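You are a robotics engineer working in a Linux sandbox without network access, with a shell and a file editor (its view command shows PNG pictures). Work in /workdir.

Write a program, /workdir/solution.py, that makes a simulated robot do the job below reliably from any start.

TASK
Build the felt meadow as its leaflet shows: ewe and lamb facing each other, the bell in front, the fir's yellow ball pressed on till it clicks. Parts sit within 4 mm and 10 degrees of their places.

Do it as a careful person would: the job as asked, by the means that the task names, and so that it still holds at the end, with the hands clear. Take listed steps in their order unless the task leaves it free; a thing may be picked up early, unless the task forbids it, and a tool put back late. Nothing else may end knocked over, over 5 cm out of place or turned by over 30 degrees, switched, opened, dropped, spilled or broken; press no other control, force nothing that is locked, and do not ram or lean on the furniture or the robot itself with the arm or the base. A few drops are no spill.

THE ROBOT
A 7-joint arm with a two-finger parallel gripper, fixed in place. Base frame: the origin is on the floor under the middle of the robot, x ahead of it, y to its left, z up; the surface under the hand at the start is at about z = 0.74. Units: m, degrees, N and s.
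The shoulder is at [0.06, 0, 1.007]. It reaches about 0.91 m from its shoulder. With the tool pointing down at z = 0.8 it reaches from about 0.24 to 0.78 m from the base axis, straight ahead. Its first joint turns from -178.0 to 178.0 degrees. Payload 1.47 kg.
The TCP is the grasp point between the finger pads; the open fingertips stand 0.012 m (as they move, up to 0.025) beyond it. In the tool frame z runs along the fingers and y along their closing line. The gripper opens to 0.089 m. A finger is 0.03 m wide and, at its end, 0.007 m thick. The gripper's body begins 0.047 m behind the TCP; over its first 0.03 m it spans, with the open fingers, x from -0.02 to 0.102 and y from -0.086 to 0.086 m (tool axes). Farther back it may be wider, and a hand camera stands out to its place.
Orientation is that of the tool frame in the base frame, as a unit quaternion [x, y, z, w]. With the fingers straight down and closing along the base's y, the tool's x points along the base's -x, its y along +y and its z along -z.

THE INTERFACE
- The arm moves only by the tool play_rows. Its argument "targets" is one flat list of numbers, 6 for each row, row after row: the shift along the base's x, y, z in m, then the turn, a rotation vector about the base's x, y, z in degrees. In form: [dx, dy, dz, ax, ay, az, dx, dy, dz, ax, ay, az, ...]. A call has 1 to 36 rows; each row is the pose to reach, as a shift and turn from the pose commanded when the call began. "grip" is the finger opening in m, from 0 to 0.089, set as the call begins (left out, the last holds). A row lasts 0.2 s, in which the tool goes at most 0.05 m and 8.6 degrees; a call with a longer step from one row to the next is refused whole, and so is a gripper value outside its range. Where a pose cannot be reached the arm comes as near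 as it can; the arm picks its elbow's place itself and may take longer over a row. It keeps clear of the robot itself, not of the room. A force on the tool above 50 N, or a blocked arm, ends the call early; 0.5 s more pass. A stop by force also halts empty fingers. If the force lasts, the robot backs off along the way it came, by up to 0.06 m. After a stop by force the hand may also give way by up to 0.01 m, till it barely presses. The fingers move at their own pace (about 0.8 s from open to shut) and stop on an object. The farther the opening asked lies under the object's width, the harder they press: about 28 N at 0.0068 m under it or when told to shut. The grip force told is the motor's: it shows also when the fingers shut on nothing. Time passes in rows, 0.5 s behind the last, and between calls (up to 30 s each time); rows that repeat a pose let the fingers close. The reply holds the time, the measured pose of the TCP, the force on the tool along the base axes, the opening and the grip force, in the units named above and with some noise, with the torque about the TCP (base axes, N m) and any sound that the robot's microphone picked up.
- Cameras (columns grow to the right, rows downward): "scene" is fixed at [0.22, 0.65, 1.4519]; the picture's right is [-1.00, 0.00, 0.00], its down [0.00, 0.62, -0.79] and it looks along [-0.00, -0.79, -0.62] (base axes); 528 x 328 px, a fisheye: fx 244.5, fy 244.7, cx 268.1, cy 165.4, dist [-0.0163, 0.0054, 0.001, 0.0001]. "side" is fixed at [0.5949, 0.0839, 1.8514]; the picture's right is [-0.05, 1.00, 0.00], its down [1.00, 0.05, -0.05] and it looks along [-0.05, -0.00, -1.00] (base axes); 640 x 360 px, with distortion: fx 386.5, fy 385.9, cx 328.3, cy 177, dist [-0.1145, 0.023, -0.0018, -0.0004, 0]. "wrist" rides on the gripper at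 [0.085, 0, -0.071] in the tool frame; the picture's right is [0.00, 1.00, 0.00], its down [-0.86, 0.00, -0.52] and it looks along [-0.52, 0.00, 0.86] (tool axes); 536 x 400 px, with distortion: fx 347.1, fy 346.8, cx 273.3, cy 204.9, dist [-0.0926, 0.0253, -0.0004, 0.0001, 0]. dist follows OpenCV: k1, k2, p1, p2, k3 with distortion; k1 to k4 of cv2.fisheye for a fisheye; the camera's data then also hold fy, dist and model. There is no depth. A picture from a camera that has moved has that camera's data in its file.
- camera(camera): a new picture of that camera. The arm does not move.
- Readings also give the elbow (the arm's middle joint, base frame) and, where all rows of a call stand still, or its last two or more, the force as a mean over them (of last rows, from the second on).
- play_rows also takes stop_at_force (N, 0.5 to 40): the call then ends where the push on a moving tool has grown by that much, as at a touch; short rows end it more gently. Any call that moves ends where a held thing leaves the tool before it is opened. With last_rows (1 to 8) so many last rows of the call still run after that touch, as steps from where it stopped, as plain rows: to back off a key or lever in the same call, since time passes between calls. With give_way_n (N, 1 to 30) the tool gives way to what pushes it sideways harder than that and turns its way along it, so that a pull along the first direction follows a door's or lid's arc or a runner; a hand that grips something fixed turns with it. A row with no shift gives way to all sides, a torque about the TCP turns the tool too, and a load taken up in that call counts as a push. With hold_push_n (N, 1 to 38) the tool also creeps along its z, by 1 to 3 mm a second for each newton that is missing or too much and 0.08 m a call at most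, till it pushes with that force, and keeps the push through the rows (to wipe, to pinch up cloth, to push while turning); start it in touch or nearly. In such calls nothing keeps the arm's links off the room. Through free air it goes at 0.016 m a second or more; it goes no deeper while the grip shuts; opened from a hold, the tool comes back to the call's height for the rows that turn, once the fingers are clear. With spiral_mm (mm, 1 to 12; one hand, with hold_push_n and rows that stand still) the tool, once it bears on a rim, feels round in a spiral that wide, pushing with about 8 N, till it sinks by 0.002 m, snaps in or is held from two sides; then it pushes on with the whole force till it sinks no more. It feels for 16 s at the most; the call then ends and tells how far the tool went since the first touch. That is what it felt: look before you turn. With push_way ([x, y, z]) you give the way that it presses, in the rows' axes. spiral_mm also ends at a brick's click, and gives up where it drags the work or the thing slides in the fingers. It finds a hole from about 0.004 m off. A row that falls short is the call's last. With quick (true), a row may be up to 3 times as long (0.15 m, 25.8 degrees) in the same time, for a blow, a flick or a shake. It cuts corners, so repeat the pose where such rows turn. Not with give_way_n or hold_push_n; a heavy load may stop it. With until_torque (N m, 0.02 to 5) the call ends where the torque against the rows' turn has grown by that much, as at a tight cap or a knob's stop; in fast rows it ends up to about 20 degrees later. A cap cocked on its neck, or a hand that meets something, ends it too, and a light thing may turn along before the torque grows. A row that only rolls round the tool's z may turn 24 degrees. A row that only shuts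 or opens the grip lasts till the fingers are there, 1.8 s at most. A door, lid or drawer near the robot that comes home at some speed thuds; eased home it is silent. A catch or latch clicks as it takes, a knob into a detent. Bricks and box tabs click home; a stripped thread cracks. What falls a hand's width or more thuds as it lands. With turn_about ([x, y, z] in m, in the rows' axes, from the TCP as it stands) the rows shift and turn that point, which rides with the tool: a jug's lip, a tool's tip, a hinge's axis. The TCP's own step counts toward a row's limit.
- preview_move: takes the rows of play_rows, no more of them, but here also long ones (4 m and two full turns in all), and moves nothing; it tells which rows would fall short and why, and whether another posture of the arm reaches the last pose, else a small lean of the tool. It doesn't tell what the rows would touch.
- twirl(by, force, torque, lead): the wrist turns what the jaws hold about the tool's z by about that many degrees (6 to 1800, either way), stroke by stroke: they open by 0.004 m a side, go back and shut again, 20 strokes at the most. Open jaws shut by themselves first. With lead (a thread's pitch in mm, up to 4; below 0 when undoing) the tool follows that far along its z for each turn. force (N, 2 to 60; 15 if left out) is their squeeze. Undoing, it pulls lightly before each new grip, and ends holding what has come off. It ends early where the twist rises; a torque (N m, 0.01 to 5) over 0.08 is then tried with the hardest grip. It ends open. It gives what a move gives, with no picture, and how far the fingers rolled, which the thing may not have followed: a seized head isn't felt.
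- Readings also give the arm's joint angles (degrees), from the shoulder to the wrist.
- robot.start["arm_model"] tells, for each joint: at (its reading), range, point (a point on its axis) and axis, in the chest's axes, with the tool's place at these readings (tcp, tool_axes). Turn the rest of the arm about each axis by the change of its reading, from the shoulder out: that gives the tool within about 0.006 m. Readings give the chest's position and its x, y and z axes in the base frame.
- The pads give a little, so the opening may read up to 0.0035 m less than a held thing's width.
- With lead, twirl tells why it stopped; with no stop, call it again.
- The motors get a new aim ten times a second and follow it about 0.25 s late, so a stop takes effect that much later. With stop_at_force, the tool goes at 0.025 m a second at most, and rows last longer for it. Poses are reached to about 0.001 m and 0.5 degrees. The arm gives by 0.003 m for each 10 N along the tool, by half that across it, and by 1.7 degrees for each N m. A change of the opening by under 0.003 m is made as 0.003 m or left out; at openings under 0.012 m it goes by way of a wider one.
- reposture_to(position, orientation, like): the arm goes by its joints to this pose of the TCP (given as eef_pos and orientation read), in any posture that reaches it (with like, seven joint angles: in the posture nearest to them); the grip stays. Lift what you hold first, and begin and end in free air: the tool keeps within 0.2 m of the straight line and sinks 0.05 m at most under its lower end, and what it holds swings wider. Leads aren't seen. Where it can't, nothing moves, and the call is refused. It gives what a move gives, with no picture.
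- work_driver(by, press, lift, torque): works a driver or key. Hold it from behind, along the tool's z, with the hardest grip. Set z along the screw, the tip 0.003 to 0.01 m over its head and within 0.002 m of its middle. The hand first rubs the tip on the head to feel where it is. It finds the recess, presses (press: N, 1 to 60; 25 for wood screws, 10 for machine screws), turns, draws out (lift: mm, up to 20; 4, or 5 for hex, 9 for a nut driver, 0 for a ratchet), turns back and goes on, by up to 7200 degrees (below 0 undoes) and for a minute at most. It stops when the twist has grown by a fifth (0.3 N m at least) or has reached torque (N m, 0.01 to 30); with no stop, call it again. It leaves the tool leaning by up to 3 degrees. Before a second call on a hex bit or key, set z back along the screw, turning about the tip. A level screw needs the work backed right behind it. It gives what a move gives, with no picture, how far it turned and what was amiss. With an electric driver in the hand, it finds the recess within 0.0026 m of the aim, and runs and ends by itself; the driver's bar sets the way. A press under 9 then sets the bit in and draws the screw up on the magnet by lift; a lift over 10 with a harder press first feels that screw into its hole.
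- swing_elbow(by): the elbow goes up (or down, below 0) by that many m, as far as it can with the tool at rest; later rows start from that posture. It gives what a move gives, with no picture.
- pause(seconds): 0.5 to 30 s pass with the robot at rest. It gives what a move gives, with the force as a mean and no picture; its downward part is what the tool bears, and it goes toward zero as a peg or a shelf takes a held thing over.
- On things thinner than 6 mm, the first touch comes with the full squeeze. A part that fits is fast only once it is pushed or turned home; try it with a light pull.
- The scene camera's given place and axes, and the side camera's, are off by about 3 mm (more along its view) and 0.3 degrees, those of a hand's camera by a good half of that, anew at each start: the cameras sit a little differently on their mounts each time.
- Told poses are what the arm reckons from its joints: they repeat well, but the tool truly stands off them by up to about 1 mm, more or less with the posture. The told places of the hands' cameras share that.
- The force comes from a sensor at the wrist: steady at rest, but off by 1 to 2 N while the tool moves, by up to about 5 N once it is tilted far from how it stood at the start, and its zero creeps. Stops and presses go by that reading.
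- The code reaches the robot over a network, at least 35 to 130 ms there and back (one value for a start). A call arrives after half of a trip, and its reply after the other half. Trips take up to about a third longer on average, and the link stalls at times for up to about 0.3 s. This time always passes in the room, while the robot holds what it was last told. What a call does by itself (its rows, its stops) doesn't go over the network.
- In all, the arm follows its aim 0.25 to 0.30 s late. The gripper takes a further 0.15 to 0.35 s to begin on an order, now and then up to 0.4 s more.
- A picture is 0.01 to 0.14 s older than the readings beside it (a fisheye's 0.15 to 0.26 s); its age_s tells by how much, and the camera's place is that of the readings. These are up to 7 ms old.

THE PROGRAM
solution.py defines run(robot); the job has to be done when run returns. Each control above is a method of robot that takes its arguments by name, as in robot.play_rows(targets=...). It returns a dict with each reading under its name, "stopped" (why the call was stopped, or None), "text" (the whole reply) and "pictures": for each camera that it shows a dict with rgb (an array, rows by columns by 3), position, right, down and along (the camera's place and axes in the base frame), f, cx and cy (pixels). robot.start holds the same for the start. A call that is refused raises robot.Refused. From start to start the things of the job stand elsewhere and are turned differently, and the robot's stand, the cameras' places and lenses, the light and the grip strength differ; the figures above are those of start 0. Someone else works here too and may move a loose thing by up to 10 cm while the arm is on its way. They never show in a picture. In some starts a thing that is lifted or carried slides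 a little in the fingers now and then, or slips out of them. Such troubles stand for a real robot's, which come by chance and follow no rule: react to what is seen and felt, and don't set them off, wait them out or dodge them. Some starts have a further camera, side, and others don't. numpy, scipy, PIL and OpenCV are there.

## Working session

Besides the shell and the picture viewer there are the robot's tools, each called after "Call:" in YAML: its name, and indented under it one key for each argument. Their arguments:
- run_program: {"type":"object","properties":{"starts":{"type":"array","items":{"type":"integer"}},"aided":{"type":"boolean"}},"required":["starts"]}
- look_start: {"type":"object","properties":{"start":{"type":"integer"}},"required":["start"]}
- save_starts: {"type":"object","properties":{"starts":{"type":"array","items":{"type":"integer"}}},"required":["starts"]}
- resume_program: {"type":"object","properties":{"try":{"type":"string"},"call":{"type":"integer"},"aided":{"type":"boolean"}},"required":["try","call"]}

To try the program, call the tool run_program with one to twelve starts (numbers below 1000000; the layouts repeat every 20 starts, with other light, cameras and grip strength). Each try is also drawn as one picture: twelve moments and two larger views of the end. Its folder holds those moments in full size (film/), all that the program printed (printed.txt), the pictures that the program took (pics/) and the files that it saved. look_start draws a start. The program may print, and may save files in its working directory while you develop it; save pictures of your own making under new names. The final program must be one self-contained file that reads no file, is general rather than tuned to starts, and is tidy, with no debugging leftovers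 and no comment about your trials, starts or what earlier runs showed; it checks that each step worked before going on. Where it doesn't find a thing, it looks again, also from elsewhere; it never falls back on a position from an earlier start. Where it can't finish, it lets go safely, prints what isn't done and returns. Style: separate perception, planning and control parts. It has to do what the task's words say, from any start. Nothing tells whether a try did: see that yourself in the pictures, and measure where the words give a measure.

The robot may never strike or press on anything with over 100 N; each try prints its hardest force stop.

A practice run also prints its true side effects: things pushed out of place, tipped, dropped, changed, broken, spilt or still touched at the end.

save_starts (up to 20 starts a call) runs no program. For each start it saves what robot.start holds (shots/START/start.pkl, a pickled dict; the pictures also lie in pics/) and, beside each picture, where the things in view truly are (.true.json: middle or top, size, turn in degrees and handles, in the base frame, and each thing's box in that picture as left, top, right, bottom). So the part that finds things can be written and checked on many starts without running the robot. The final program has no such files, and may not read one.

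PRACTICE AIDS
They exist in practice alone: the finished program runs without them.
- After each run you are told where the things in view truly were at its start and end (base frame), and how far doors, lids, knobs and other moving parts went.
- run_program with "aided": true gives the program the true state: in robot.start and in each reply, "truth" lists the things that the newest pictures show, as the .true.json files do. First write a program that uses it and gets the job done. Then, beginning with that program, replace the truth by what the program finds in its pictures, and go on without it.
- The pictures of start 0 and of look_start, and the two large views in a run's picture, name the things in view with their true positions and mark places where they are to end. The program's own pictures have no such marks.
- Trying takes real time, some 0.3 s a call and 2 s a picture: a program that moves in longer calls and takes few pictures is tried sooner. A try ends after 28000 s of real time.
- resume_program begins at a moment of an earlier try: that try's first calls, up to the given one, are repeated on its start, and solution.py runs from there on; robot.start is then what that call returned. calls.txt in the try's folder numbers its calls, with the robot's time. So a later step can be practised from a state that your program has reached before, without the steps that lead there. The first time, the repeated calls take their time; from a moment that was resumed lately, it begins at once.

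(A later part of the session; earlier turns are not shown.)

```bash
cd /workdir && cat src/20_vision.py
```

```text
# ---------------------------------------------------------------------------------------------
# Perception: the parts' shapes are fitted to pictures of the wrist camera.
# ---------------------------------------------------------------------------------------------

# Mean and spread of (log brightness, warmth, violet), measured from the board's own colour.
COLOURS = {
    "mat": ((-0.05, 0.00, 0.00), (0.35, 0.07, 0.035)),
    "grass": ((-0.07, 0.43, -0.65), (0.30, 0.08, 0.050)),
    "fir": ((-0.27, 0.02, -0.49), (0.26, 0.08, 0.085)),
    "wood": ((0.12, 0.66, -0.25), (0.36, 0.07, 0.022)),
    "beige": ((0.10, 0.48, -0.23), (0.30, 0.05, 0.018)),
    "brown": ((-0.38, 0.67, -0.15), (0.30, 0.09, 0.028)),
    "white": ((0.42, 0.19, -0.19), (0.26, 0.07, 0.022)),
    "dark": ((-0.65, 0.17, -0.18), (0.32, 0.07, 0.028)),
    "red": ((-0.25, 1.08, 0.33), (0.30, 0.16, 0.110)),
    "yellow": ((0.03, 1.12, -0.52), (0.30, 0.22, 0.075)),
    "cloth": ((-0.15, 1.10, -0.39), (0.42, 0.14, 0.045)),
    "shade": ((-1.35, 0.40, -0.35), (0.35, 0.40, 0.220)),
}
ODD_COLOUR = 0.15               # the likelihood of a colour that is none of these


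def tones(rgb):
    logs = np.log(cv2.GaussianBlur(rgb.astype(np.float32), (0, 0), 0.6) + 10)
    red, green, blue = logs.transpose(2, 0, 1)
    return np.dstack([logs.mean(2), red - blue, (red + blue) / 2 - green])


def board_tone(rgb):
    """The colour of the purple board in this picture, or None if little of it shows."""
    tone = tones(rgb)
    purple = (tone[..., 2] > 0.11) & (tone[..., 1] < 0.3) & (tone[..., 0] > 3.8)
    return np.median(tone[purple], axis=0) if purple.mean() > 0.04 else None


def evenly_lit(tone):
    """The tones without the patches of light and shade that show on the board and the grass."""
    small = tone[::4, ::4]
    board = (abs(small[..., 2]) < 0.06) & (abs(small[..., 1]) < 0.4)
    grass = (abs(small[..., 2] + 0.65) < 0.07) & (small[..., 1] > 0.3) & (small[..., 0] > -0.6)
    known = np.float32(board | grass)
    light = (small - grass[..., None] * np.float32(COLOURS["grass"][0])) * known[..., None] * np.float32([1, 1, 0])
    wide = cv2.GaussianBlur(light, (0, 0), 20) / (cv2.GaussianBlur(known, (0, 0), 20)[..., None] + 0.02)
    local = (cv2.GaussianBlur(light, (0, 0), 6) + 0.05 * wide) / (cv2.GaussianBlur(known, (0, 0), 6)[..., None] + 0.05)
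    return tone - cv2.resize(np.maximum(local, wide), tone.shape[1::-1])


@dataclass(eq=False)
class Thing:
    """A part at the pose where it was last seen."""
    part: Part
    pose: np.ndarray

    @property
    def middle(self):
        return carry(self.pose, self.part.middle)

    @property
    def tilt(self):
        return float(angle_between(self.pose[:3, 2], UP))


class View:
    """A picture with its camera. The mount is the camera's pose in the tool frame."""

    def __init__(self, picture, tool, opening, tone, mount):
        self.focal = np.array([picture["f"], picture["fy"]])
        self.centre = np.array([picture["cx"], picture["cy"]])
        self.distortion = np.array(picture["dist"], float)
        self.tones = tones(picture["rgb"]) - np.float32(tone)
        self.size = np.array(self.tones.shape[1::-1])
        layers, likely = cv2.split(evenly_lit(self.tones)), {}
        for name, (means, spreads) in COLOURS.items():
            misfit = 1 + sum(((layer - mean) / spread) ** 2 for layer, mean, spread in zip(layers, means, spreads)) / 6
            likely[name] = cv2.pow(misfit, -5) / float(np.prod(spreads))
        total = sum(likely.values()) + ODD_COLOUR
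        self._chances = {name: (value / total * 255).astype(np.uint8) for name, value in likely.items()}
        self._mixes, self.tool, self.opening = {}, tool, opening
        self.remount(mount)
        self.clear = ~self.shadow([carry(tool, points) for points in fingers(opening)], 3)

    def remount(self, mount):
        self.pose = self.tool @ mount
        self.at = self.pose[:3, 3]

    def chance(self, colours):
        """For each pixel, the chance that it has one of these colours."""
        if colours not in self._mixes:
            share = sum(self._chances[name].astype(np.float32) for name in colours) / 255
            self._mixes[colours] = 2 * share / (1 + share)
        return self._mixes[colours]

    def flat(self, points):
        """The points on the camera's unit image plane, and their depths."""
        local = (points - self.at) @ self.pose[:3, :3]
        depth = np.maximum(local[..., 2:], 5.0)
        return local[..., :2] / depth, depth

    def pixels(self, points):
        flat = self.flat(points)[0]
        x, y = flat[..., 0], flat[..., 1]
        k1, k2, p1, p2, k3 = self.distortion
        r2 = np.minimum(x * x + y * y, 1.5)
        bend = 1 + r2 * (k1 + r2 * (k2 + r2 * k3))
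        return np.stack([x * bend + 2 * p1 * x * y + p2 * (r2 + 2 * x * x),
                         y * bend + p1 * (r2 + 2 * y * y) + 2 * p2 * x * y], -1) * self.focal + self.centre

    def on_level(self, pixels, z):
        """Where the rays through these pixels meet a level plane."""
        lens = np.array([[self.focal[0], 0, self.centre[0]], [0, self.focal[1], self.centre[1]], [0, 0, 1]])
        flat = cv2.undistortPoints(np.reshape(pixels, (-1, 1, 2)).astype(float), lens, self.distortion)[:, 0]
        rays = np.c_[flat, np.ones(len(flat))] @ self.pose[:3, :3].T
        return self.at + rays * ((z - self.at[2]) / np.minimum(rays[:, 2], -1e-3))[:, None]

    def shadow(self, shapes, margin):
        """The pixels that these convex point sets cover."""
        mask = np.zeros(self.size[::-1], np.uint8)
        for points in shapes:
            outline = cv2.convexHull(np.clip(self.pixels(points), -5000, 5000).round().astype(np.int32))
            cv2.fillConvexPoly(mask, outline, 1)
        return cv2.dilate(mask, np.ones((2 * margin + 1,) * 2, np.uint8)) > 0

    def read(self, image, pixels):
        """An image's values at these pixels; zero outside it."""
        grid = pixels.reshape(len(pixels), -1, 2).astype(np.float32)
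        values = cv2.remap(image, grid[..., 0], grid[..., 1], cv2.INTER_LINEAR)
        return values.reshape(pixels.shape[:-1] + image.shape[2:])

    def shows(self, points, margin=3):
        """Whether the points lie in the picture and not behind the fingers."""
        pixels = self.pixels(points)
        inside = ((pixels >= margin) & (pixels < self.size - margin)).all(-1)
        column, row = np.clip(pixels, 0, self.size - 1).astype(int).T
        return inside & self.clear[row, column]


def first_hits(eye, points, pieces, place, grown=0.0):
    """For each piece, how far beyond each point the line of sight enters it."""
    back = inverse(place)
    start, local = carry(back, eye), carry(back, points)
    distance = np.linalg.norm(local - start, axis=1)
    return [piece.entry(start, unit(local - start), grown) - distance for piece in pieces]


def in_the_way(view, thing, others):
    """Those of the others that overlap a thing in this view."""
    def cone(of):
        way = of.middle - view.at
        return way, np.degrees(np.arcsin(min(1.0, of.part.radius / np.linalg.norm(way))))

    way, width = cone(thing)
    return [other for other in others if other is not thing
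            and angle_between(way, cone(other)[0]) < width + cone(other)[1]]


def unhidden(view, points, others):
    seen = view.shows(points)
    for other in others:
        solids = [piece for piece in other.part.pieces if piece.faces is None]
        for beyond in first_hits(view.at, points, solids, other.pose, 0.6):
            seen &= beyond > -2.0
    return seen


def outline(view, thing, others):
    """The edges of a thing that this view should show: (piece, points, outward normals in the picture)."""
    pieces = thing.part.pieces
    for piece in pieces:
        corners = carry(thing.pose, piece.corners)
        turned_away = piece.faces is not None and (thing.pose[:3, :3] @ piece.faces) @ unit(view.at - corners[0]) < 0.3
        if turned_away or not piece.weight:
            continue
        flat = view.flat(corners)[0] * view.focal
        ring = cv2.convexHull(flat.astype(np.float32), returnPoints=False)[:, 0]
        sides = flat[np.roll(ring, -1)] - flat[ring]
        lengths = np.linalg.norm(sides, axis=1) + 1e-9
        ends = np.cumsum(lengths)
        marks = np.arange(0.3, ends[-1], max(2.0, ends[-1] / 300))
        side = np.searchsorted(ends, marks)
        share = (1 - (ends[side] - marks) / lengths[side])[:, None]
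        points = corners[ring[side]] * (1 - share) + corners[np.roll(ring, -1)[side]] * share
        normals = sides[side][:, ::-1] * (1, -1) / lengths[side, None]
        seen = unhidden(view, points, others)
        solids = [other for other in pieces if other is not piece and other.faces is None and other.weight]
        for other, beyond in zip(solids, first_hits(view.at, points, solids, thing.pose)):
            seen &= np.isinf(beyond) if other.colours[0] == piece.colours[0] else beyond > -1.0
        if seen.any():
            yield piece, points[seen], normals[seen]


def find_edges(view, chance, points, normals, reach):
    """Along each normal, the offset in pixels of the nearest fitting edge, and its strength."""
    steps = np.arange(-reach - 3, reach + 3.1, 0.5)
    lines = view.pixels(points)[:, None] + normals[:, None] * steps[:, None]
    across = (normals[:, ::-1] * (1, -1))[:, None]
    tone = sum(view.read(view.tones, lines + k * across) for k in (-1, 0, 1)) * np.array([1.0, 2.1, 2.45]) / 3
    sums = np.cumsum(sum(view.read(chance, lines + k * across) for k in (-1, 0, 1)) / 3, axis=1)
    slope = np.linalg.norm(tone[:, 7:-5] - tone[:, 5:-7], axis=2)
    step = np.clip((sums[:, 5:-7] - sums[:, :-12] - sums[:, 11:-1] + sums[:, 6:-6]) / 5, 0, 1)
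    steps = steps[6:-6]
    merit = slope * (0.12 + step) * np.exp(-(steps / reach) ** 2)
    rows, best = np.arange(len(points)), np.clip(merit.argmax(1), 1, len(steps) - 2)
    before, peak, after = (slope[rows, best + k] for k in (-1, 0, 1))
    nudge = 0.25 * np.clip((before - after) / np.minimum(before - 2 * peak + after, -1e-6), -2, 2)
    return steps[best] + nudge, np.minimum(peak / 0.12, 1) * (0.25 + step[rows, best])


def misfits(view, chance, points, normals, reach):
    """For points on an edge: how their pixels move with them, how far off the edge is seen, and their weights."""
    offsets, strengths = find_edges(view, chance, points, normals, reach)
    flat, depth = view.flat(points)
    slopes = np.c_[normals, -(normals * flat).sum(1)] @ view.pose[:3, :3].T * view.focal[0] / depth
    return slopes, offsets, 0.6 * strengths / (1 + (offsets / max(0.8, reach / 2.5)) ** 2)


def levers(points, slopes, pivot):
    """How the misfits change with a shift (mm) and a turn (degrees) about the pivot."""
    return np.c_[slopes, np.radians(np.cross(points - pivot, slopes))]


def nudged(start, step, pivot):
    rot = Rotation.from_rotvec(step[3:6], degrees=True).as_matrix()
    return pose(pivot + step[:3] - rot @ pivot, rot) @ start


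def refine(thing, views, others, spread, reaches=(6, 4, 2.5, 2), axes=np.eye(3), pivot=None):
    """The thing moved to fit the edges in the views. The spread tells how far it may be off along and
    about the axes, which pass through a point of the part."""
    pivot = thing.part.middle if pivot is None else pivot
    to_axes = np.kron(np.eye(2), axes.T) / np.array(spread, float)[:, None]
    fitted, moved = Thing(thing.part, thing.pose), np.zeros(6)
    near = [in_the_way(view, thing, others) for view in views]
    for reach in reaches:
        centre = carry(fitted.pose, pivot)
        normal, pull = np.zeros((7, 7)), np.zeros(7)
        normal[:6, :6] = to_axes.T @ to_axes
        normal[6, 6] = 8.0      # blur makes all edges lie a little farther out or in
        pull[:6] = -normal[:6, :6] @ moved
        for view, blockers in zip(views, near):
            for piece, points, normals in outline(view, fitted, blockers):
                slopes, offsets, weights = misfits(view, view.chance(piece.colours), points, normals, reach)
                rows = np.c_[levers(points, slopes, centre), np.ones(len(points))]
                normal += piece.weight * rows.T @ (rows * weights[:, None])
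                pull += piece.weight * rows.T @ (offsets * weights)
        step = np.linalg.solve(normal, pull)[:6]
        fitted.pose, moved = nudged(fitted.pose, step, centre), moved + step
    return fitted


@dataclass
class Match:
    seen: float                 # how much of the thing the best view shows
    fill: float                 # how well the colours agree there
    edge: float                 # how much of its outline lies on a fitting edge

    @property
    def score(self):
        return self.fill * self.edge

    @property
    def good(self):
        return self.seen > 0.15 and self.fill > 0.3 and self.edge > 0.4 and self.score > 0.25


def match(thing, views, others):
    """How well the views agree with a thing at its pose."""
    part = thing.part
    points, normals = carry(thing.pose, part.dots), part.normals @ thing.pose[:3, :3].T
    seen, fills, edges = 0.0, np.zeros(2), np.zeros(2)
    for view in views:
        blockers = in_the_way(view, thing, others)
        facing = part.areas * np.clip((normals * unit(view.at - points)).sum(1) - 0.2, 0, 1)
        weights = facing * unhidden(view, points, blockers)
        if not weights.any():
            continue
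        solids = [piece for piece in part.pieces if piece.faces is None]
        weights = weights * (np.min(first_hits(view.at, points, solids, thing.pose), axis=0) > -1.5)
        seen = max(seen, weights.sum() / facing.sum())
        pixels, weights = view.pixels(points), weights / np.linalg.norm(view.at - thing.middle) ** 2
        for shade, colours in enumerate(part.palette):
            mine = part.shades == shade
            fills += (view.read(view.chance(colours), pixels[mine]) * weights[mine]).sum(), weights[mine].sum()
        for piece, rim, outward in outline(view, thing, blockers):
            offsets, strengths = find_edges(view, view.chance(piece.colours), rim, outward, 3)
            edges += piece.weight * np.array([(np.minimum(strengths / 0.6, 1) * np.exp(-(offsets / 1.8) ** 2)).sum(), len(rim)])
    return Match(seen, fills[0] / max(fills[1], 1e-12), edges[0] / max(edges[1], 1.0))


def rectangle(views, colour, z):
    """The pose and size of the rectangle round the largest patch of a colour, or None."""
    points = []
    for view in views:
        patch = cv2.morphologyEx(np.uint8((view.chance((colour,)) > 0.7) & view.clear), cv2.MORPH_OPEN, np.ones((5, 5)))
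        count, labels, stats, _ = cv2.connectedComponentsWithStats(patch)
        if count > 1 and stats[1:, 4].max() > 3000:
            rows, columns = np.nonzero(labels[::2, ::2] == 1 + stats[1:, 4].argmax())
            points.append(view.on_level(2 * np.c_[columns, rows], z)[:, :2])
    if not points:
        return None
    (x, y), size, angle = cv2.minAreaRect(np.vstack(points).astype(np.float32))
    return pose((x, y, z), turn(UP, angle + (90 if size[1] > size[0] else 0))), sorted(size, reverse=True)


def flat_thing(part, views, z, earlier=None):
    """The board or the slab, lying at this height, if the views show its whole length and width.
    If it was seen earlier, it has not been turned end for end since."""
    top = part.pieces[0].corners
    found = rectangle(views, part.colours[0], z + top[:, 2].max())
    if found is None or np.abs(np.array(found[1]) - np.ptp(top, axis=0)[:2]).max() > 25:
        return None
    ways = [Thing(part, found[0] @ pose((0, 0, -top[:, 2].max()), turn(UP, yaw))) for yaw in (0, 180)]
    ways = [refine(way, views, [], (8, 8, 0.01, 0.01, 0.01, 3), (8, 5, 3, 2)) for way in ways
            if earlier is None or way.pose[:3, 0] @ earlier.pose[:3, 0] >= 0]
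    return max(ways, key=lambda way: match(way, views, []).score)


def calibrate(views):
    """The camera's mount, fitted to the outline of the open fingertips."""
    mount, moved = CAMERA, np.zeros(6)
    stiffness = np.diag(1 / np.array([2, 2, 3, 0.1, 0.1, 0.2]) ** 2)
    for reach in (12, 6, 3, 2):
        normal, pull = stiffness.copy(), -stiffness @ moved
        for view in views:
            view.remount(mount)
            chance = view.chance(("dark", "shade"))
            for side, ends in product((-1, 1), finger_edges(view.opening)):
                points = carry(view.tool, np.linspace(*ends, 12) * (1, side, 1))
                along = unit(np.diff(view.flat(points[[0, -1]])[0], axis=0)).repeat(len(points), 0)
                slopes, offsets, weights = misfits(view, chance, points, along[:, ::-1] * (side, -side), reach)
                rows = -levers(points, slopes, view.at) @ np.kron(np.eye(2), view.pose[:3, :3])
                normal += rows.T @ (rows * weights[:, None])
                pull += rows.T @ (offsets * weights)
        step = np.linalg.solve(normal, pull)
        mount, moved = mount @ nudged(np.eye(4), step, np.zeros(3)), moved + step
    for view in views:
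        view.remount(mount)
    return mount


def trust(view, others):
    """How much a pixel's colour tells: nothing on the fingers and on known things, and little beside the
    board, where bench and floor have colours like the parts'."""
    shapes = [carry(other.pose, piece.corners) for other in others if other.part not in (BOARD, SLAB)
              for piece in other.part.pieces if piece.faces is None]
    board = next(other for other in others if other.part is BOARD)
    tiles = [carry(board.pose, box((x, x + 90), (y, y + 85), (9,))) for x in range(-360, 360, 90) for y in range(-170, 170, 85)]
    on_board = view.shadow([tile for tile in tiles if np.abs(view.flat(tile)[0]).max() < 3], 0)
    return np.where(on_board, 1, 0.3).astype(np.float32) * (view.clear & ~view.shadow(shapes, 1))


def blobs(view, part, others, relief):
    """Places where this view shows a patch of about the part's colour and size, with their strengths."""
    girth = np.sqrt(part.areas.sum() / 4) * view.focal[0] / max(view.at[2] - MAT_TOP, 100)
    chance = view.chance(part.palette[np.bincount(part.shades, part.areas).argmax()]) * trust(view, others)
    response = cv2.GaussianBlur(chance, (0, 0), girth / 3.5) - cv2.GaussianBlur(chance, (0, 0), girth / 1.2)
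    rows, columns = np.nonzero((response > 0.08) & (response == ndimage.maximum_filter(response, int(girth) | 1)))
    if not len(rows):
        return []
    pixels = np.c_[columns, rows]
    rise = min(part.middle[2], part.radius / 2)
    points = view.on_level(pixels, MAT_TOP + rise)
    points = view.at + (points - view.at) * ((view.at[2] - relief.height(points) - rise)
                                             / (view.at[2] - points[:, 2]))[:, None]
    return [(point, strength) for point, strength in zip(points, response[rows, columns]) if relief.on_table(point)]


def stances(part, count):
    """Orientations for a part that may lie any way, with so many ways to tip; the upright ones come first."""
    index = np.arange(count)
    tips, sides = np.degrees(np.arccos(1 - 2 * index / (count - 1))), index * 137.5
    axes = np.c_[np.cos(np.radians(sides)), np.sin(np.radians(sides)), np.zeros(count)]
    tipped = Rotation.from_rotvec(axes * tips[:, None], degrees=True).as_matrix()
    return (tipped[:, None] @ turn(UP, np.arange(0, 360, 360 if part.round else 18))).reshape(-1, 3, 3)


class Search:
    """Scores many poses of a part at once by the colours on which its surface would fall."""

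    def __init__(self, part, views, others, relief):
        self.part, self.views, self.relief = part, views, relief
        self.votes = []
        for view in views:
            votes, weight = np.array([2 * view.chance(colours) - 1 for colours in part.palette]), trust(view, others)
            self.votes.append(np.pad(votes * np.where(votes > 0, weight, weight > 0), [(0, 0), (1, 1), (1, 1)]))

    def score(self, rots, middles):
        """The scores, and the middles raised or lowered so that the part rests on what is under it."""
        points = np.float32(self.part.dots - self.part.middle) @ np.float32(rots).transpose(0, 2, 1)
        middles = middles.copy()
        middles[:, 2] = (self.relief.height(points + np.float32(middles)[:, None]) - points[..., 2]).max(1)
        points += middles[:, None]
        total = 0
        for view, votes in zip(self.views, self.votes):
            facing = np.maximum(np.einsum("hd,hdk->hk", unit(view.at - middles), rots) @ self.part.normals.T, 0)
            column, row = np.moveaxis(np.clip(view.pixels(points) + 1.5, 0, view.size + 1).astype(int), -1, 0)
            total = total + (facing * votes[self.part.shades, row, column]) @ self.part.areas
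        return total, middles

    def climb(self, rot, middle, steepest):
        """The best pose near a given one that is tipped by no more than so much."""
        rng, best = np.random.default_rng(0), (-np.inf, rot, middle)
        for width in (1.0, 1.0, 0.7, 0.5, 0.35, 0.25, 0.15):
            rots = Rotation.from_rotvec(rng.normal(0, 14 * width, (50, 3)), degrees=True).as_matrix() @ best[1]
            rots[angle_between(rots[:, :, 2], UP) > steepest] = best[1]
            scores, middles = self.score(rots, best[2] + rng.normal(0, (2 + self.part.radius / 8) * width, (50, 3)))
            best = max(best, (scores.max(), rots[scores.argmax()], middles[scores.argmax()]), key=lambda b: b[0])
        return best

    def poses(self, near, count):
        """The best poses near a point: about upright, either way round, and a few that are turned otherwise."""
        part = self.part
        rots = stances(part, 90 if part.round else 40)
        scores, middles = self.score(rots, np.tile(near, (len(rots), 1)))
        likeness = lambda a, b: a[:, 2] @ b[:, 2] if part.round else (np.trace(a.T @ b) - 1) / 2
        _, rot, middle = self.climb(rots[scores[:1 if part.round else 20].argmax()], near, 25)
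        upright = [self.climb(turn(UP, yaw) @ rot, middle, 25) for yaw in ((0,) if part.round else (0, 180))]
        starts = []
        for index in np.argsort(-scores):
            if len(starts) < 2 * count and all(likeness(rots[index], rots[other]) < 0.8 for other in starts):
                starts.append(index)
        tipped = sorted((self.climb(rots[index], middles[index], 180) for index in starts), key=lambda b: -b[0])
        return [Thing(part, pose(middle - rot @ part.middle, rot)) for _, rot, middle in upright + tipped[:count]]


def turned_over(thing):
    return Thing(thing.part, thing.pose @ pose((0, 0, thing.part.height), turn([1.0, 0, 0], 180)))


def right_way_up(thing):
    return turned_over(thing) if thing.part.reversible and thing.tilt > 90 else thing


def stood_up(thing):
    """The thing turned upright about its middle, the shortest way."""
    axis = unit(np.cross(thing.pose[:3, 2], UP) + (1e-6, 0, 0))
    return Thing(thing.part, nudged(thing.pose, np.r_[0, 0, 0, axis * thing.tilt], thing.middle))


def hovering(thing, relief):
    """How far a thing is above what lies under it."""
    points = carry(thing.pose, thing.part.dots)
    return (points[:, 2] - relief.height(points)).min()


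def resting(thing, views, others, relief):
    """The fit of a thing as resting on what is under it; one that is all but upright stands upright."""
    tips = 0.05 if thing.tilt < 6 else 2
    thing = stood_up(thing) if thing.tilt < 6 else thing
    ray = thing.middle - views[-1].at
    thing = Thing(thing.part, shifted(thing.pose, ray * -hovering(thing, relief) / ray[2]))
    return refine(thing, views, others, (5, 5, 0.1, tips, tips, 0.01 if thing.part.round and tips < 1 else 5))


def settled(thing, rating, views, others, relief):
    """Pictures tell distance poorly, so a fit that rests on something is preferred to a slightly better one."""
    if abs(hovering(thing, relief)) < 8:
        rested = resting(thing, views, others, relief)
        rested_rating = match(rested, views, others)
        if rested_rating.score > 0.9 * rating.score:
            return rested, rested_rating
    return thing, rating


def rivals(thing):
    """Poses in which a part has much the same outline."""
    turns = [(180, 0, 0)] if thing.part.round else [(0, 0, 180), (180, 0, 0), (0, 180, 0), (90, 0, 0), (-90, 0, 0)]
    return [Thing(thing.part, thing.pose @ nudged(np.eye(4), np.r_[0, 0, 0, by], thing.part.middle)) for by in turns]


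def neighbours(thing):
    """Poses a little way off on every side."""
    steps = np.vstack([sign * np.diag([4, 4, 0, 13, 13, 0])[[0, 1, 3, 4]] for sign in (-1, 1)])
    return [Thing(thing.part, nudged(thing.pose, step, thing.middle)) for step in steps]


def dimples(view, ball):
    """How much darker each pixel of a ball is than smooth shading would make it."""
    hold, out = ball.part.holds[0], np.zeros(view.clear.shape, np.float32)
    centre = carry(ball.pose, hold.at)
    spots = (np.indices(view.size).T - view.pixels(centre)) / view.focal * np.linalg.norm(centre - view.at)
    inside = view.clear & (np.linalg.norm(spots, axis=2) < 0.44 * hold.width)
    if inside.sum() > 30:
        (x, y), light, weights = spots[inside].T, view.tones[inside, 0], np.ones(inside.sum())
        terms = np.c_[weights, x, y, x * x, x * y, y * y]
        for _ in range(4):
            out[inside] = terms @ np.linalg.lstsq(terms * weights[:, None], light * weights, rcond=None)[0] - light
            weights = 1 / np.hypot(1, out[inside] / 0.08)
    return out


def shows_hole(view, ball, poses, others):
    """Whether the view would show the ball's hole in each of these poses."""
    facing = poses[:, :3, 2] @ unit(ball.middle - view.at) > 0.15
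    return facing & unhidden(view, poses[:, :3, 3], in_the_way(view, ball, others))


def rolled(ball, views, others, darkest):
    """The ball turned so that its hole lies on a spot that is at least so dark; None if the views show none."""
    centre, bore = np.array(ball.part.holds[0].at), ball.part.pieces[1].radius
    turns = ball.pose @ pose(centre, stances(ball.part, 1200))
    poses = np.vstack([turns @ pose(UP * off - centre) for off in (-0.8, 0, 0.8)])
    rings = lathe([(0.4 * bore, 0)], steps=8) @ poses[:, :3, :3].transpose(0, 2, 1) + poses[:, None, :3, 3]
    darkness = sum(shows_hole(view, ball, poses, others) * view.read(dimples(view, ball), view.pixels(rings)).mean(1)
                   for view in views)
    return Thing(ball.part, poses[darkness.argmax()]) if darkness.max() > darkest else None


def locate_ball(part, views, near, others, relief, earlier):
    """A ball stands upright unless its hole shows, or it was laid down with the hole out of sight.
    One that has rolled off its flat side lies higher, and then a faint spot will do for the hole."""
    start = Search(part, views, others, relief).poses(near, 1)[0]
    ball = refine(stood_up(start), views, others, (5, 5, 2.5, 0.01, 0.01, 0.01), (6, 4, 3, 2.5, 2))
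    stands = any(-2 < ball.pose[2, 3] - level < 0.8 for level in (TABLE_TOP, MAT_TOP, MAT_TOP + SLAB_HEIGHT))
    tipped = rolled(ball, views, others, 1.0 if stands else 0.6 if part is BALL else 0.24)
    for known in earlier if tipped is None else ():
        same = known.tilt > 45 and np.linalg.norm(known.middle - ball.middle) < 8
        if same and not any(shows_hole(view, known, known.pose[None], others)[0] for view in views):
            tipped = Thing(part, shifted(known.pose, ball.middle - known.middle))
    if tipped:
        ball = refine(tipped, views, others, (2, 2, 2, 5, 5, 5), (3, 2.5, 2))
    return settled(ball, match(ball, views, others), views, others, relief)


def locate(part, views, near, others, relief, count=4, earlier=()):
    """The pose near a point that fits the views best, and its match; upright, unless they say otherwise."""
    if part in BALLS:
        return locate_ball(part, views, near, others, relief, earlier)

    def fit(start):
        thing = right_way_up(refine(start, views, others, (5, 5, 2.5, 12, 12, 12), (12, 9, 6, 4, 3, 2)))
        return thing, match(thing, views, others)

    def merit(pair):
        return pair[1].score * (1.04 if pair[0].tilt < 10 else 1)

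    fits = [fit(start) for start in Search(part, views, others, relief).poses(near, count) + list(earlier)]
    for alike, steepest in ((neighbours, 35), (rivals, 180), (neighbours, 180))[:count - 1]:
        if max(map(merit, fits)) < 0.7:
            fits += map(fit, alike(max(fits, key=lambda pair: merit(pair) * (pair[0].tilt < steepest))[0]))
    thing, rating = max(fits, key=merit)
    return settled(thing, rating, views, others, relief)


def find(part, views, others, relief, mistaken):
    """The best fit of a part anywhere in the views, or None. Places that have misled twice are left out."""
    spots = sorted((spot for view in views for spot in blobs(view, part, others, relief)), key=lambda spot: -spot[1])
    tried, best = [], None
    for point, _ in spots:
        if sum(np.linalg.norm((point - other)[:2]) < 15 for other in mistaken) > 1:
            continue
        if len(tried) < (6 if best else 16) and all(np.linalg.norm((point - other)[:2]) > 0.6 * part.radius for other in tried):
            tried.append(point)
            showing = sorted((view for view in views if view.shows(point[None])[0]),
                             key=lambda view: np.linalg.norm(view.at - point))
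            found = locate(part, showing[:2], point, others, relief, 3) if showing else None
            if found and found[1].good and (best is None or found[1].score > best[1].score):
                best = found
            if best and best[1].score > 0.7:
                break
    return best
```

```bash
cd /workdir && cat src/25_scene.py; cat dev/drops.py; cat dev/trace.py; cat dev/resume.py; cat dev/l.sh; ls runs | tail -30
```

```text
class Scene:
    """What is known of the bench: the board, the slab and the small parts, loose or in their seats."""

    def __init__(self):
        self.tone, self.mount = None, CAMERA
        self.board = self.slab = self.ground = None
        self.things, self.seated = [], {}
        self.last_seen = {}         # for each part that has gone missing, the place where it was
        self.mistaken = []          # places where a close look did not show the part that is wanted now

    def lay_out(self, board, slab=None):
        self.board, self.slab = board, slab
        self.ground = Relief(board).plus(*self.others(*self.things))

    def others(self, *but):
        return [thing for thing in [self.board, self.slab] + self.things if thing and thing not in but]

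    def relief(self, without=None):
        return self.ground.plus(*(thing for thing in self.things if thing is not without))

    def loose(self, part):
        """The loose parts of a kind; those that lie about come before those on stands."""
        return sorted((thing for thing in self.things if thing.part is part and thing not in self.seated.values()),
                      key=self.on_stand)

    def lacks(self, part):
        return sum(thing.part is part for thing in self.things) < sum(seat.part is part for seat in SEATS)

    def base(self, seat):
        return next((thing for other, thing in self.seated.items() if other.part is seat.base), self.slab)

    def stack(self, base):
        """A thing and all that is seated on it."""
        riders = [thing for seat, thing in self.seated.items() if seat.base is base.part]
        return [base] + [thing for rider in riders for thing in self.stack(rider)]

    def move(self, base, to):
        by = to @ inverse(base.pose)
        for thing in self.stack(base):
            thing.pose = by @ thing.pose

    def forget(self, base):
        for thing in self.stack(base):
            self.things.remove(thing)
            self.last_seen[thing.part] = thing.middle
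        self.seated = {seat: thing for seat, thing in self.seated.items() if thing in self.things}

    def on_stand(self, thing):
        return thing.tilt < 8 and any(gap(thing.pose, self.board.pose @ at) < 4 for at in STANDS.get(thing.part, []))

    def floats(self, thing):
        """Whether a thing seems to stand upright in the air."""
        return thing.tilt < 8 and not self.on_stand(thing) and hovering(thing, self.ground) > 1.7

    def fit_on_stand(self, thing, views):
        """The fit of a part that stands in a hole or on a pin, where it can only lean or turn a little."""
        spread = (0.6, 0.6, 0.3, 1.2, 1.2, 0.01) if thing.part.round else (2, 2, 0.3, 0.5, 0.5, 15)
        fitted = refine(thing, views, self.others(thing), spread, (5, 3, 2, 2), pivot=np.zeros(3))
        return fitted, match(fitted, views, self.others(thing))

    def spot(self, part, views, least=0.0):
        """Looks in the views for a missing part: on its stands, on the bench and on top of other things."""
        for at in STANDS.get(part, []):
            start = Thing(part, self.board.pose @ at)
            if self.lacks(part) and all(gap(start.pose, thing.pose) > 6 for thing in self.things):
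                thing, rating = self.fit_on_stand(start, views)
                if rating.good:
                    self.things.append(thing)
        if self.lacks(part):
            found = (find(part, views, self.others(), self.ground, self.mistaken)
                     or find(part, views, self.others(), self.relief(), self.mistaken))
            if found and found[1].score > least:
                self.things.append(found[0])

    def take_stock(self, views):
        """Notes every part that these views show; those on stands and large ones first, as they hide others."""
        for part in sorted({seat.part for seat in SEATS}, key=lambda part: (part not in STANDS, -part.areas.sum())):
            self.spot(part, views, 0.5)

    def update(self, thing, views):
        """Fits a loose thing anew to close views; tells whether the fit is beyond doubt."""
        others = self.others(thing)
        if self.on_stand(thing):
            fitted, rating = self.fit_on_stand(thing, views)
        else:
            relief = self.relief(thing) if hovering(thing, self.ground) > 12 else self.ground
            fitted, rating = locate(thing.part, views, thing.middle, others, relief, earlier=[thing])
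        if not (rating.good and match(fitted, views[-1:], others).good):
            self.forget(thing)
            self.mistaken.append(thing.middle)
            self.spot(thing.part, views[-1:])
            raise Trouble(f"the {thing.part.name} is not where it was")
        thing.pose = fitted.pose
        return rating.score > 0.6 and not self.floats(thing)

    def fit_base(self, seat, view, held):
        """Fits anew what a part is about to go on; tells whether it is still about where it was."""
        base = self.base(seat)
        others = self.others(base) + [held]
        pivot, spread = seat.at[:3, 3], (1.5, 1.5, 0.4, 0.7, 0.7, 2)
        if base.part is SLAB:
            spread = (1.0, 1.0, 0.01, 0.01, 0.01, 0.2)
        elif base.part is TRUNK:
            pivot, spread = np.zeros(3), (0.4, 0.4, 0.3, 2, 2, 0.01)
        fitted = refine(base, [view], others, spread, (8, 5, 3, 2, 2), pivot=pivot)
        there = match(fitted, [view], others).edge > 0.45
        if there:
            self.move(base, fitted.pose)
        return there

    @staticmethod
    def fit_held(held, hold, view):
        """The fit of what the hand holds, which may have slid or swung between the pads."""
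        spread = (0.6, 0.3, 2.5, 0.5, 1.5, 0.01 if held.part.round else 1.5)
        fits = [refine(Thing(held.part, raised(held.pose, -slide)), [view], [], spread, (6, 4, 3, 2),
                       view.tool[:3, :3], np.array(hold.at)) for slide in (-5, 0, 4, 8)]
        best = max(fits, key=lambda fit: match(fit, [view], []).edge - 0.025 * gap(fit.pose, held.pose))
        if match(best, [view], []).edge < 0.15:
            raise Trouble(f"the {held.part.name} has shifted in the hand")
        return best

    def fit_seated(self, seat, views):
        """How much too high a part stands in its seat; None if the views do not show it there."""
        goal, known = self.base(seat).pose @ seat.at, self.seated.get(seat)
        others = self.others(known)
        spread = (0.8, 0.8, 2.5, 1.5, 1.5, 0.01 if seat.part.round else 3)
        fits = [refine(Thing(seat.part, raised(goal, lift)), views, others, spread, pivot=np.array(seat.mouth))
                for lift in (0, 4, 8)]
        thing, rating = max(((fit, match(fit, views, others)) for fit in fits),
                            key=lambda pair: pair[1].score - 0.01 * gap(pair[0].pose, goal))
        shift = thing.middle - carry(goal, seat.part.middle)
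        angle = angle_between(thing.pose[:3, 2], goal[:3, 2]) if seat.part.round else np.linalg.norm(swing(goal, thing.pose))
        shown = rating.fill > 0.9 and rating.edge > 0.25 if seat.part in (POMPOM, *TIERS) else rating.good
        if not shown or np.hypot(*shift[:2]) > (5 if seat.base is TRUNK else 3.3) or angle > 8 or shift[2] < -5:
            return None
        if known is None:
            self.things.append(thing)
        self.seated.setdefault(seat, thing).pose = thing.pose
        return shift[2]


exec(open('/workdir/dev/lib.py').read())
from multiprocessing import Pool
import re,collections
RUNS=['038_start121','038_start133','038_start102','038_start104','038_start107','038_start109','038_start112','038_start115']
def rest(part,rng):
    P=part.corners-part.middle; n=unit(rng.normal(size=3)); h=lambda n:(-(P@n.T)).max(0)
    for w in np.repeat([.12,.06,.03,.01],25):
        c=unit(n+rng.normal(0,w,(30,3))*.5); k=h(c).argmin()
        if h(c[k:k+1])[0]<h(n[None])[0]: n=c[k]
    ax=unit(np.cross(n,UP)+1e-9); return turn(UP,rng.uniform(0,360))@turn(ax,angle_between(n,UP))
class A: pass
def case(k,idx):
    rng=np.random.default_rng(k); run=RUNS[k%len(RUNS)]; seat=SEATS[idx]; part=seat.part
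    for n in range(10,120):
        r=rd(f'/workdir/runs/{run}/v{n:03d}.pkl')
        if r['held'] and r['held'][0]==part.name and len(r['seated'])==idx: break
    sc=shot(run,n).scene; R=rest(part,rng); rel=sc.relief()
    for _ in range(200):
        xy=carry(sc.board.pose,(rng.uniform(-330,330),rng.uniform(-150,140),0)); t=Thing(part,pose(xy-R@part.middle,R)); pts=carry(t.pose,part.dots)
        H=rel.height(pts)
        if np.ptp(H)<1: break
    t.pose=raised(t.pose,H.max()-carry(t.pose,part.corners)[:,2].min()); t=right_way_up(t); sc.things.append(t)
    j=Job.__new__(Job); j.scene=sc; j.arm=A(); j.arm.state=np.zeros(6); return j,t,seat
def one(a):
    k,idx=a; j,t,seat=case(k,idx); t0=time.process_time(); g,park=j.choose(t,seat,0)
    res='NONE' if g is None else 'direct' if park is None else f"p{angle_between(park.goals[0][:3,2],UP):.0f}"
    return idx,int(round(t.tilt/15)*15),res+('' if g is None else f"h{t.part.holds.index(g.hold)}"),time.process_time()-t0
if __name__=='__main__':
    N=int(sys.argv[1])
    for idx in map(int,sys.argv[2:]):
        with Pool(4) as p: R=p.map(one,[(k,idx) for k in range(N)])
        C=collections.defaultdict(collections.Counter)
        for r in R: C[r[1]][r[2]]+=1
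        print(SEATS[idx].part.name,f"{max(r[3] for r in R):.0f}s",'; '.join(f"t{t}: "+' '.join(f"{a}x{b}" for a,b in c.most_common()) for t,c in sorted(C.items())),flush=True)


# ---- development tracing (not part of the final program)
import sys, pickle, time, traceback, zlib
np.set_printoptions(precision=1, suppress=True, linewidth=200)
_T = dict(n=0, t=0.0, calls=0, truth={}, job=None, cpu=time.process_time(), m=None)
_CAP = 1600
_ONLY = None
if _ONLY:
    _miss0 = Job.missing
    Job.missing = lambda self: [s for s in _miss0(self) if SEATS.index(s) in _ONLY]
    Job.review = lambda self: None
class _Cap(BaseException): pass
def _log(*a): print(f"[{_T['t']:.0f}s c{_T['calls']}]", *a, flush=True)
def _truth(r):
    t = r.get('truth')
    if t: _T['truth'] = t if isinstance(t, list) else t.get('things', [])
_read0 = Arm._read
def _read(self, reply):
    _read0(self, reply); _T['t'] = reply['time']; _T['reply'] = {k: v for k, v in reply.items() if k not in ('pictures', 'truth')}
    if 'heard' in reply.get('text', ''): _log('   HEARD', reply['text'].partition('heard')[2][:60].split('\n')[0])
    if reply.get('stopped') and 'as much as' not in reply['stopped']: _log('   STOP', reply['stopped'][:90], self.pose[:3, 3], self.force, [f.name for f in traceback.extract_stack()[-9:-2] if f.name[0] not in '_g'])
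    if reply.get('stopped') and 'as much as' in reply['stopped'] and "row's line" not in reply['stopped']: _log('   OFFLINE', reply['stopped'][-60:])
    if _T['t'] > _CAP: raise _Cap()
Arm._read = _read
_play0 = Arm.play
def _play(self, poses, *a, **k):
    _T['calls'] += (len(poses) + 35) // 36
    return _play0(self, poses, *a, **k)
Arm.play = _play
def _picture(self):
    r = self.robot.camera(camera='wrist'); _T['calls'] += 1; _T['n'] += 1; _truth(r); j = _T['job']; sc = j.scene
    p = dict(r['pictures']['wrist']); p['jpg'] = cv2.imencode('.png', p.pop('rgb'))[1]
    pickle.dump(dict(picture=p, state=_T['reply'], truth=_T['truth'], tone=sc.tone, mount=sc.mount, where=[f.name for f in traceback.extract_stack()[-7:-1]],
                     things=[(t.part.name, t.pose) for t in sc.others()], seated={SEATS.index(s): sc.others().index(t) for s, t in sc.seated.items()},
                     held=j.held and (j.held.part.name, j.held.pose, j.held.part.holds.index(j.hold))), open(f"v{_T['n']:03d}.pkl", 'wb'))
    return r['pictures']['wrist']
Arm.picture = _picture
def _wrap(cls, name, show):
    f = getattr(cls, name); static = isinstance(cls.__dict__[name], staticmethod)
    def g(self, *a, **k):
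        pre = [x.pose.copy() if isinstance(x, Thing) else self.base(x).pose.copy() if isinstance(x, Seat) and cls is Scene else None for x in a]
        out = f(*a, **k) if static else f(self, *a, **k); s = show(self, a, out, pre)
        if s: _log(s)
        return out
    setattr(cls, name, g)
_match0 = match
def match(thing, views, others):
    m = _match0(thing, views, others); _T.setdefault('ms', []).append((thing, m)); del _T['ms'][:-3]; return m
_m = lambda m: f"m{m.seen:.2f}/{m.fill:.2f}/{m.edge:.2f}"
def _d(a, b, part, R=np.eye(3), at=None):
    at = part.middle if at is None else at
    return f"d{(carry(b, at) - carry(a, at)) @ R} r{swing(a, b) @ R}"
_N = {'black leg':BLACK_LEG,'brown leg':BROWN_LEG,'ewe body':EWE,'lamb body':LAMB,'ewe head':EWE_HEAD,'lamb head':LAMB_HEAD,'bell collar':COLLAR,'tail pompom':POMPOM,'felt top ball':BALL,'largest fir tier':TIERS[0],'large fir tier':TIERS[1],'small fir tier':TIERS[2],'smallest fir tier':TIERS[3],'fir trunk':TRUNK}
def _vs(thing, tool=np.eye(4)):
    c = carry(thing.pose, (thing.part.corners.min(0) + thing.part.corners.max(0)) / 2)
    T = [t for t in _T['truth'] if _N.get(t['name']) is thing.part]
    if not T: return ''
    t = min(T, key=lambda t: np.linalg.norm(np.array(t['centre']) * 1000 - c))
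    return f"TRUE{(np.array(t['centre']) * 1000 - c) @ tool[:3, :3]} tilt{t.get('tilt')}" + ('' if thing.part.round else f" yaw{wrap(t['yaw'] - heading(thing.pose[:3, 0])):.0f}")
def _seated(s, a, o, p):
    goal = s.base(a[0]).pose @ a[0].at; t, m = max(_T['ms'], key=lambda pair: pair[1].score - 0.01 * gap(pair[0].pose, goal))
    return f"  v{_T['n']} seated {a[0].part.name} {'NONE' if o is None else 'ok'} {_d(goal, t.pose, t.part)} {_m(m)} {_vs(Thing(a[0].part, goal))}"
_wrap(Scene, 'take_stock', lambda s, a, o, p: 'stock ' + '; '.join(f"{t.part.name[:7]} {carry(inverse(s.board.pose), t.middle)[:2].round().astype(int)} t{t.tilt:.0f}" for t in s.things if not s.on_stand(t)) + f" | on stands {sum(s.on_stand(t) for t in s.things)} mount {s.mount[:3,3]}")
_wrap(Scene, 'update', lambda s, a, o, p: f"  v{_T['n']} update {a[0].part.name} {o} d{a[0].middle - carry(p[0], a[0].part.middle)} tilt{a[0].tilt:.0f} " + ' '.join(_m(_match0(a[0], [v], s.others(a[0]))) for v in a[1][-2:]) + ' ' + _vs(a[0]))
_wrap(Scene, 'fit_held', lambda s, a, o, p: f"  v{_T['n']} held {_d(p[0], o.pose, a[0].part, a[2].tool[:3,:3], a[1].at)} {_m(_match0(o, [a[2]], []))} {_vs(o, a[2].tool)}")
_wrap(Scene, 'fit_base', lambda s, a, o, p: f"  v{_T['n']} base {'' if o else 'NONE'} {_d(p[0], _T['ms'][-1][0].pose, a[0].base, at=np.add(a[0].at[:3,3], UP*a[0].depth))} {_m(_T['ms'][-1][1])}")
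_wrap(Scene, 'fit_seated', _seated)
_wrap(Job, 'take', lambda s, a, o, p: f"TAKE {a[0].part.name} h{a[0].part.holds.index(a[1].hold)} at{carry(a[1].held, a[1].hold.at)} ang{np.array(hand_angles(a[1].tool))} w{s.arm.opening:.1f} gf{s.arm.squeeze}")
_wrap(Arm, 'unwind', lambda s, a, o, p: 'UNWOUND')
_wrap(Job, 'park', lambda s, a, o, p: "PARKED")
_wrap(Job, 'survey', lambda s, a, o, p: "SURVEYED")
_wrap(Job, 'review', lambda s, a, o, p: f"REVIEWED {[x.part.name for x in s.missing()]}")
_wrap(Job, 'press', lambda s, a, o, p: f"  PRESSED {a[0].part.name} click {s.arm.clicked}")
_wrap(Arm, 'holds', lambda s, a, o, p: '' if o else f"  NOHOLD w{s.opening:.1f} gf{s.squeeze} for {a[0].width}")
_feel0 = Arm.feel
def _feel(self, goal, force, step=5):
    o = _feel0(self, goal, force, step)
    if o: _T.setdefault('touch', []).append(round(float(self.pose[2, 3] - goal[2, 3]), 1))
    return o
Arm.feel = _feel
_ins0 = Job.insert
def _ins(self, seat, placing):
    _T['touch'] = []; o = _ins0(self, seat, placing)
    _log(f"  insert {o} short{placing.short:.1f} T{_T['touch']} ang{np.array(hand_angles(self.arm.pose))} F{self.arm.force}"); return o
Job.insert = _ins
_rest0 = Arm.rest
def _rest(self, at=None):
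    o = _rest0(self, at); _T.setdefault('touch', []).append(round(float(o[2]), 1)); return o
Arm.rest = _rest
_ease0 = Job.ease_on
def _ease(self, seat, placing):
    _T['touch'] = []; o = _ease0(self, seat, placing)
    _log(f"  ease {o} short{placing.short:.1f} F{_T['touch']} lean{self.scene.base(seat).pose[:2, 2] * 127} w{self.arm.opening:.1f}"); return o
Job.ease_on = _ease
_init0 = Job.__init__
def _init(self, robot): _T['job'] = self; _init0(self, robot)
Job.__init__ = _init
_tr0 = Trouble.__init__
def _tr(self, *a): _tr0(self, *a); _log('   raise', str(a[0])[:70], [f.name for f in traceback.extract_stack()[-7:-1] if f.name[0] != '_' and f.name != 'g'])
Trouble.__init__ = _tr
_run0 = run
def run(robot):
    out = sys.stdout; sys.stdout = open('log.txt', 'w'); _truth(robot.start)
    try: _run0(robot)
    except _Cap: print('Stopped: CAP')
    except Exception: traceback.print_exc(file=sys.stdout)
    _log('END cpu', round(time.process_time() - _T['cpu'])); sys.stdout.flush(); sys.stdout = out
    print(''.join(l for l in open('log.txt') if l.startswith(('Trouble', 'Stopped', 'Not done', 'The meadow')) or 'Error' in l or 'END' in l)[-700:])
# resume.py RUN n codefile [cap]: solution.py that restores the scene of picture n and runs the code (job, arm, scene)
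import sys,pickle,base64,glob,re
run,n,code=sys.argv[1],int(sys.argv[2]),sys.argv[3]
r=pickle.load(open(f'/workdir/runs/{run}/v{n:03d}.pkl','rb')); 
import numpy as np
st=dict(tone=r['tone'].tolist(),mount=r['mount'].tolist(),things=[(a,b.tolist()) for a,b in r['things']],seated=r['seated'],held=r['held'] and (r['held'][0],r['held'][1].tolist(),r['held'][2]))
src=''.join(open(f).read() for f in sorted(glob.glob('/workdir/src/*.py')))+open('/workdir/dev/trace.py').read()
if len(sys.argv)>4: src=src.replace('_CAP = 1600',f'_CAP = {sys.argv[4]}')
body=open(code).read() if code!='-' else 'job.go_on()'
src+=f'''
_ST={st!r}
def _run0(robot):
    job=Job(robot); arm,scene=job.arm,job.scene; P={{p.name:p for p in [BOARD,SLAB]+[s.part for s in SEATS]}}
    T=[Thing(P[a],np.array(b)) for a,b in _ST['things']]; scene.tone,scene.mount=np.array(_ST['tone']),np.array(_ST['mount'])
    scene.things=[t for t in T if t.part not in (BOARD,SLAB)]; scene.lay_out(*[t for t in T if t.part in (BOARD,SLAB)]); scene.seated={{SEATS[i]:T[k] for i,k in _ST['seated'].items()}}
    job.done=set(scene.seated)
    if _ST['held']: job.held=Thing(P[_ST['held'][0]],np.array(_ST['held'][1])); job.hold=job.held.part.holds[_ST['held'][2]]
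    exec({body!r},globals(),locals()|dict(job=job,arm=arm,scene=scene)) if 0 else exec({body!r},globals()|dict(job=job,arm=arm,scene=scene,robot=robot))
'''
open('/workdir/solution.py','w').write(src)
m=re.search(rf'c(\d+)\]\s+v{n} ',open(f'/workdir/runs/{run}/log.txt').read()); print('picture call',m and m[1])
#!/bin/bash
# l.sh run from-pattern lines [grep -v pattern] [width]
sed -n "/$2/,\$p" /workdir/runs/$1/log.txt | grep -v "^Trouble${4:+\\|$4}" | head -${3:-30} | sed -e 's/ \+/ /g' -e 's/\[ /[/g' -e 's/ \]/]/g' -e 's/stopped in row//' -e 's/the held thing left the tool; the commanded pose is.*/LEFT/' -e "s/\['run', 'build', 'fill', /[/" -e "s/\['build', 'fill', /[/" -e "s/'//g" | cut -c1-${5:-140}
032_start8
033_start100
033_start101
033_start103
033_start108
033_start110
033_start111
033_start113
033_start116
033_start117
033_start118
034_start101
035_start100
036_start101
037_start108
038_start102
038_start104
038_start105
038_start106
038_start107
038_start109
038_start112
038_start114
038_start115
038_start121
038_start128
038_start133
039_start114
040_start114
041_start114
```

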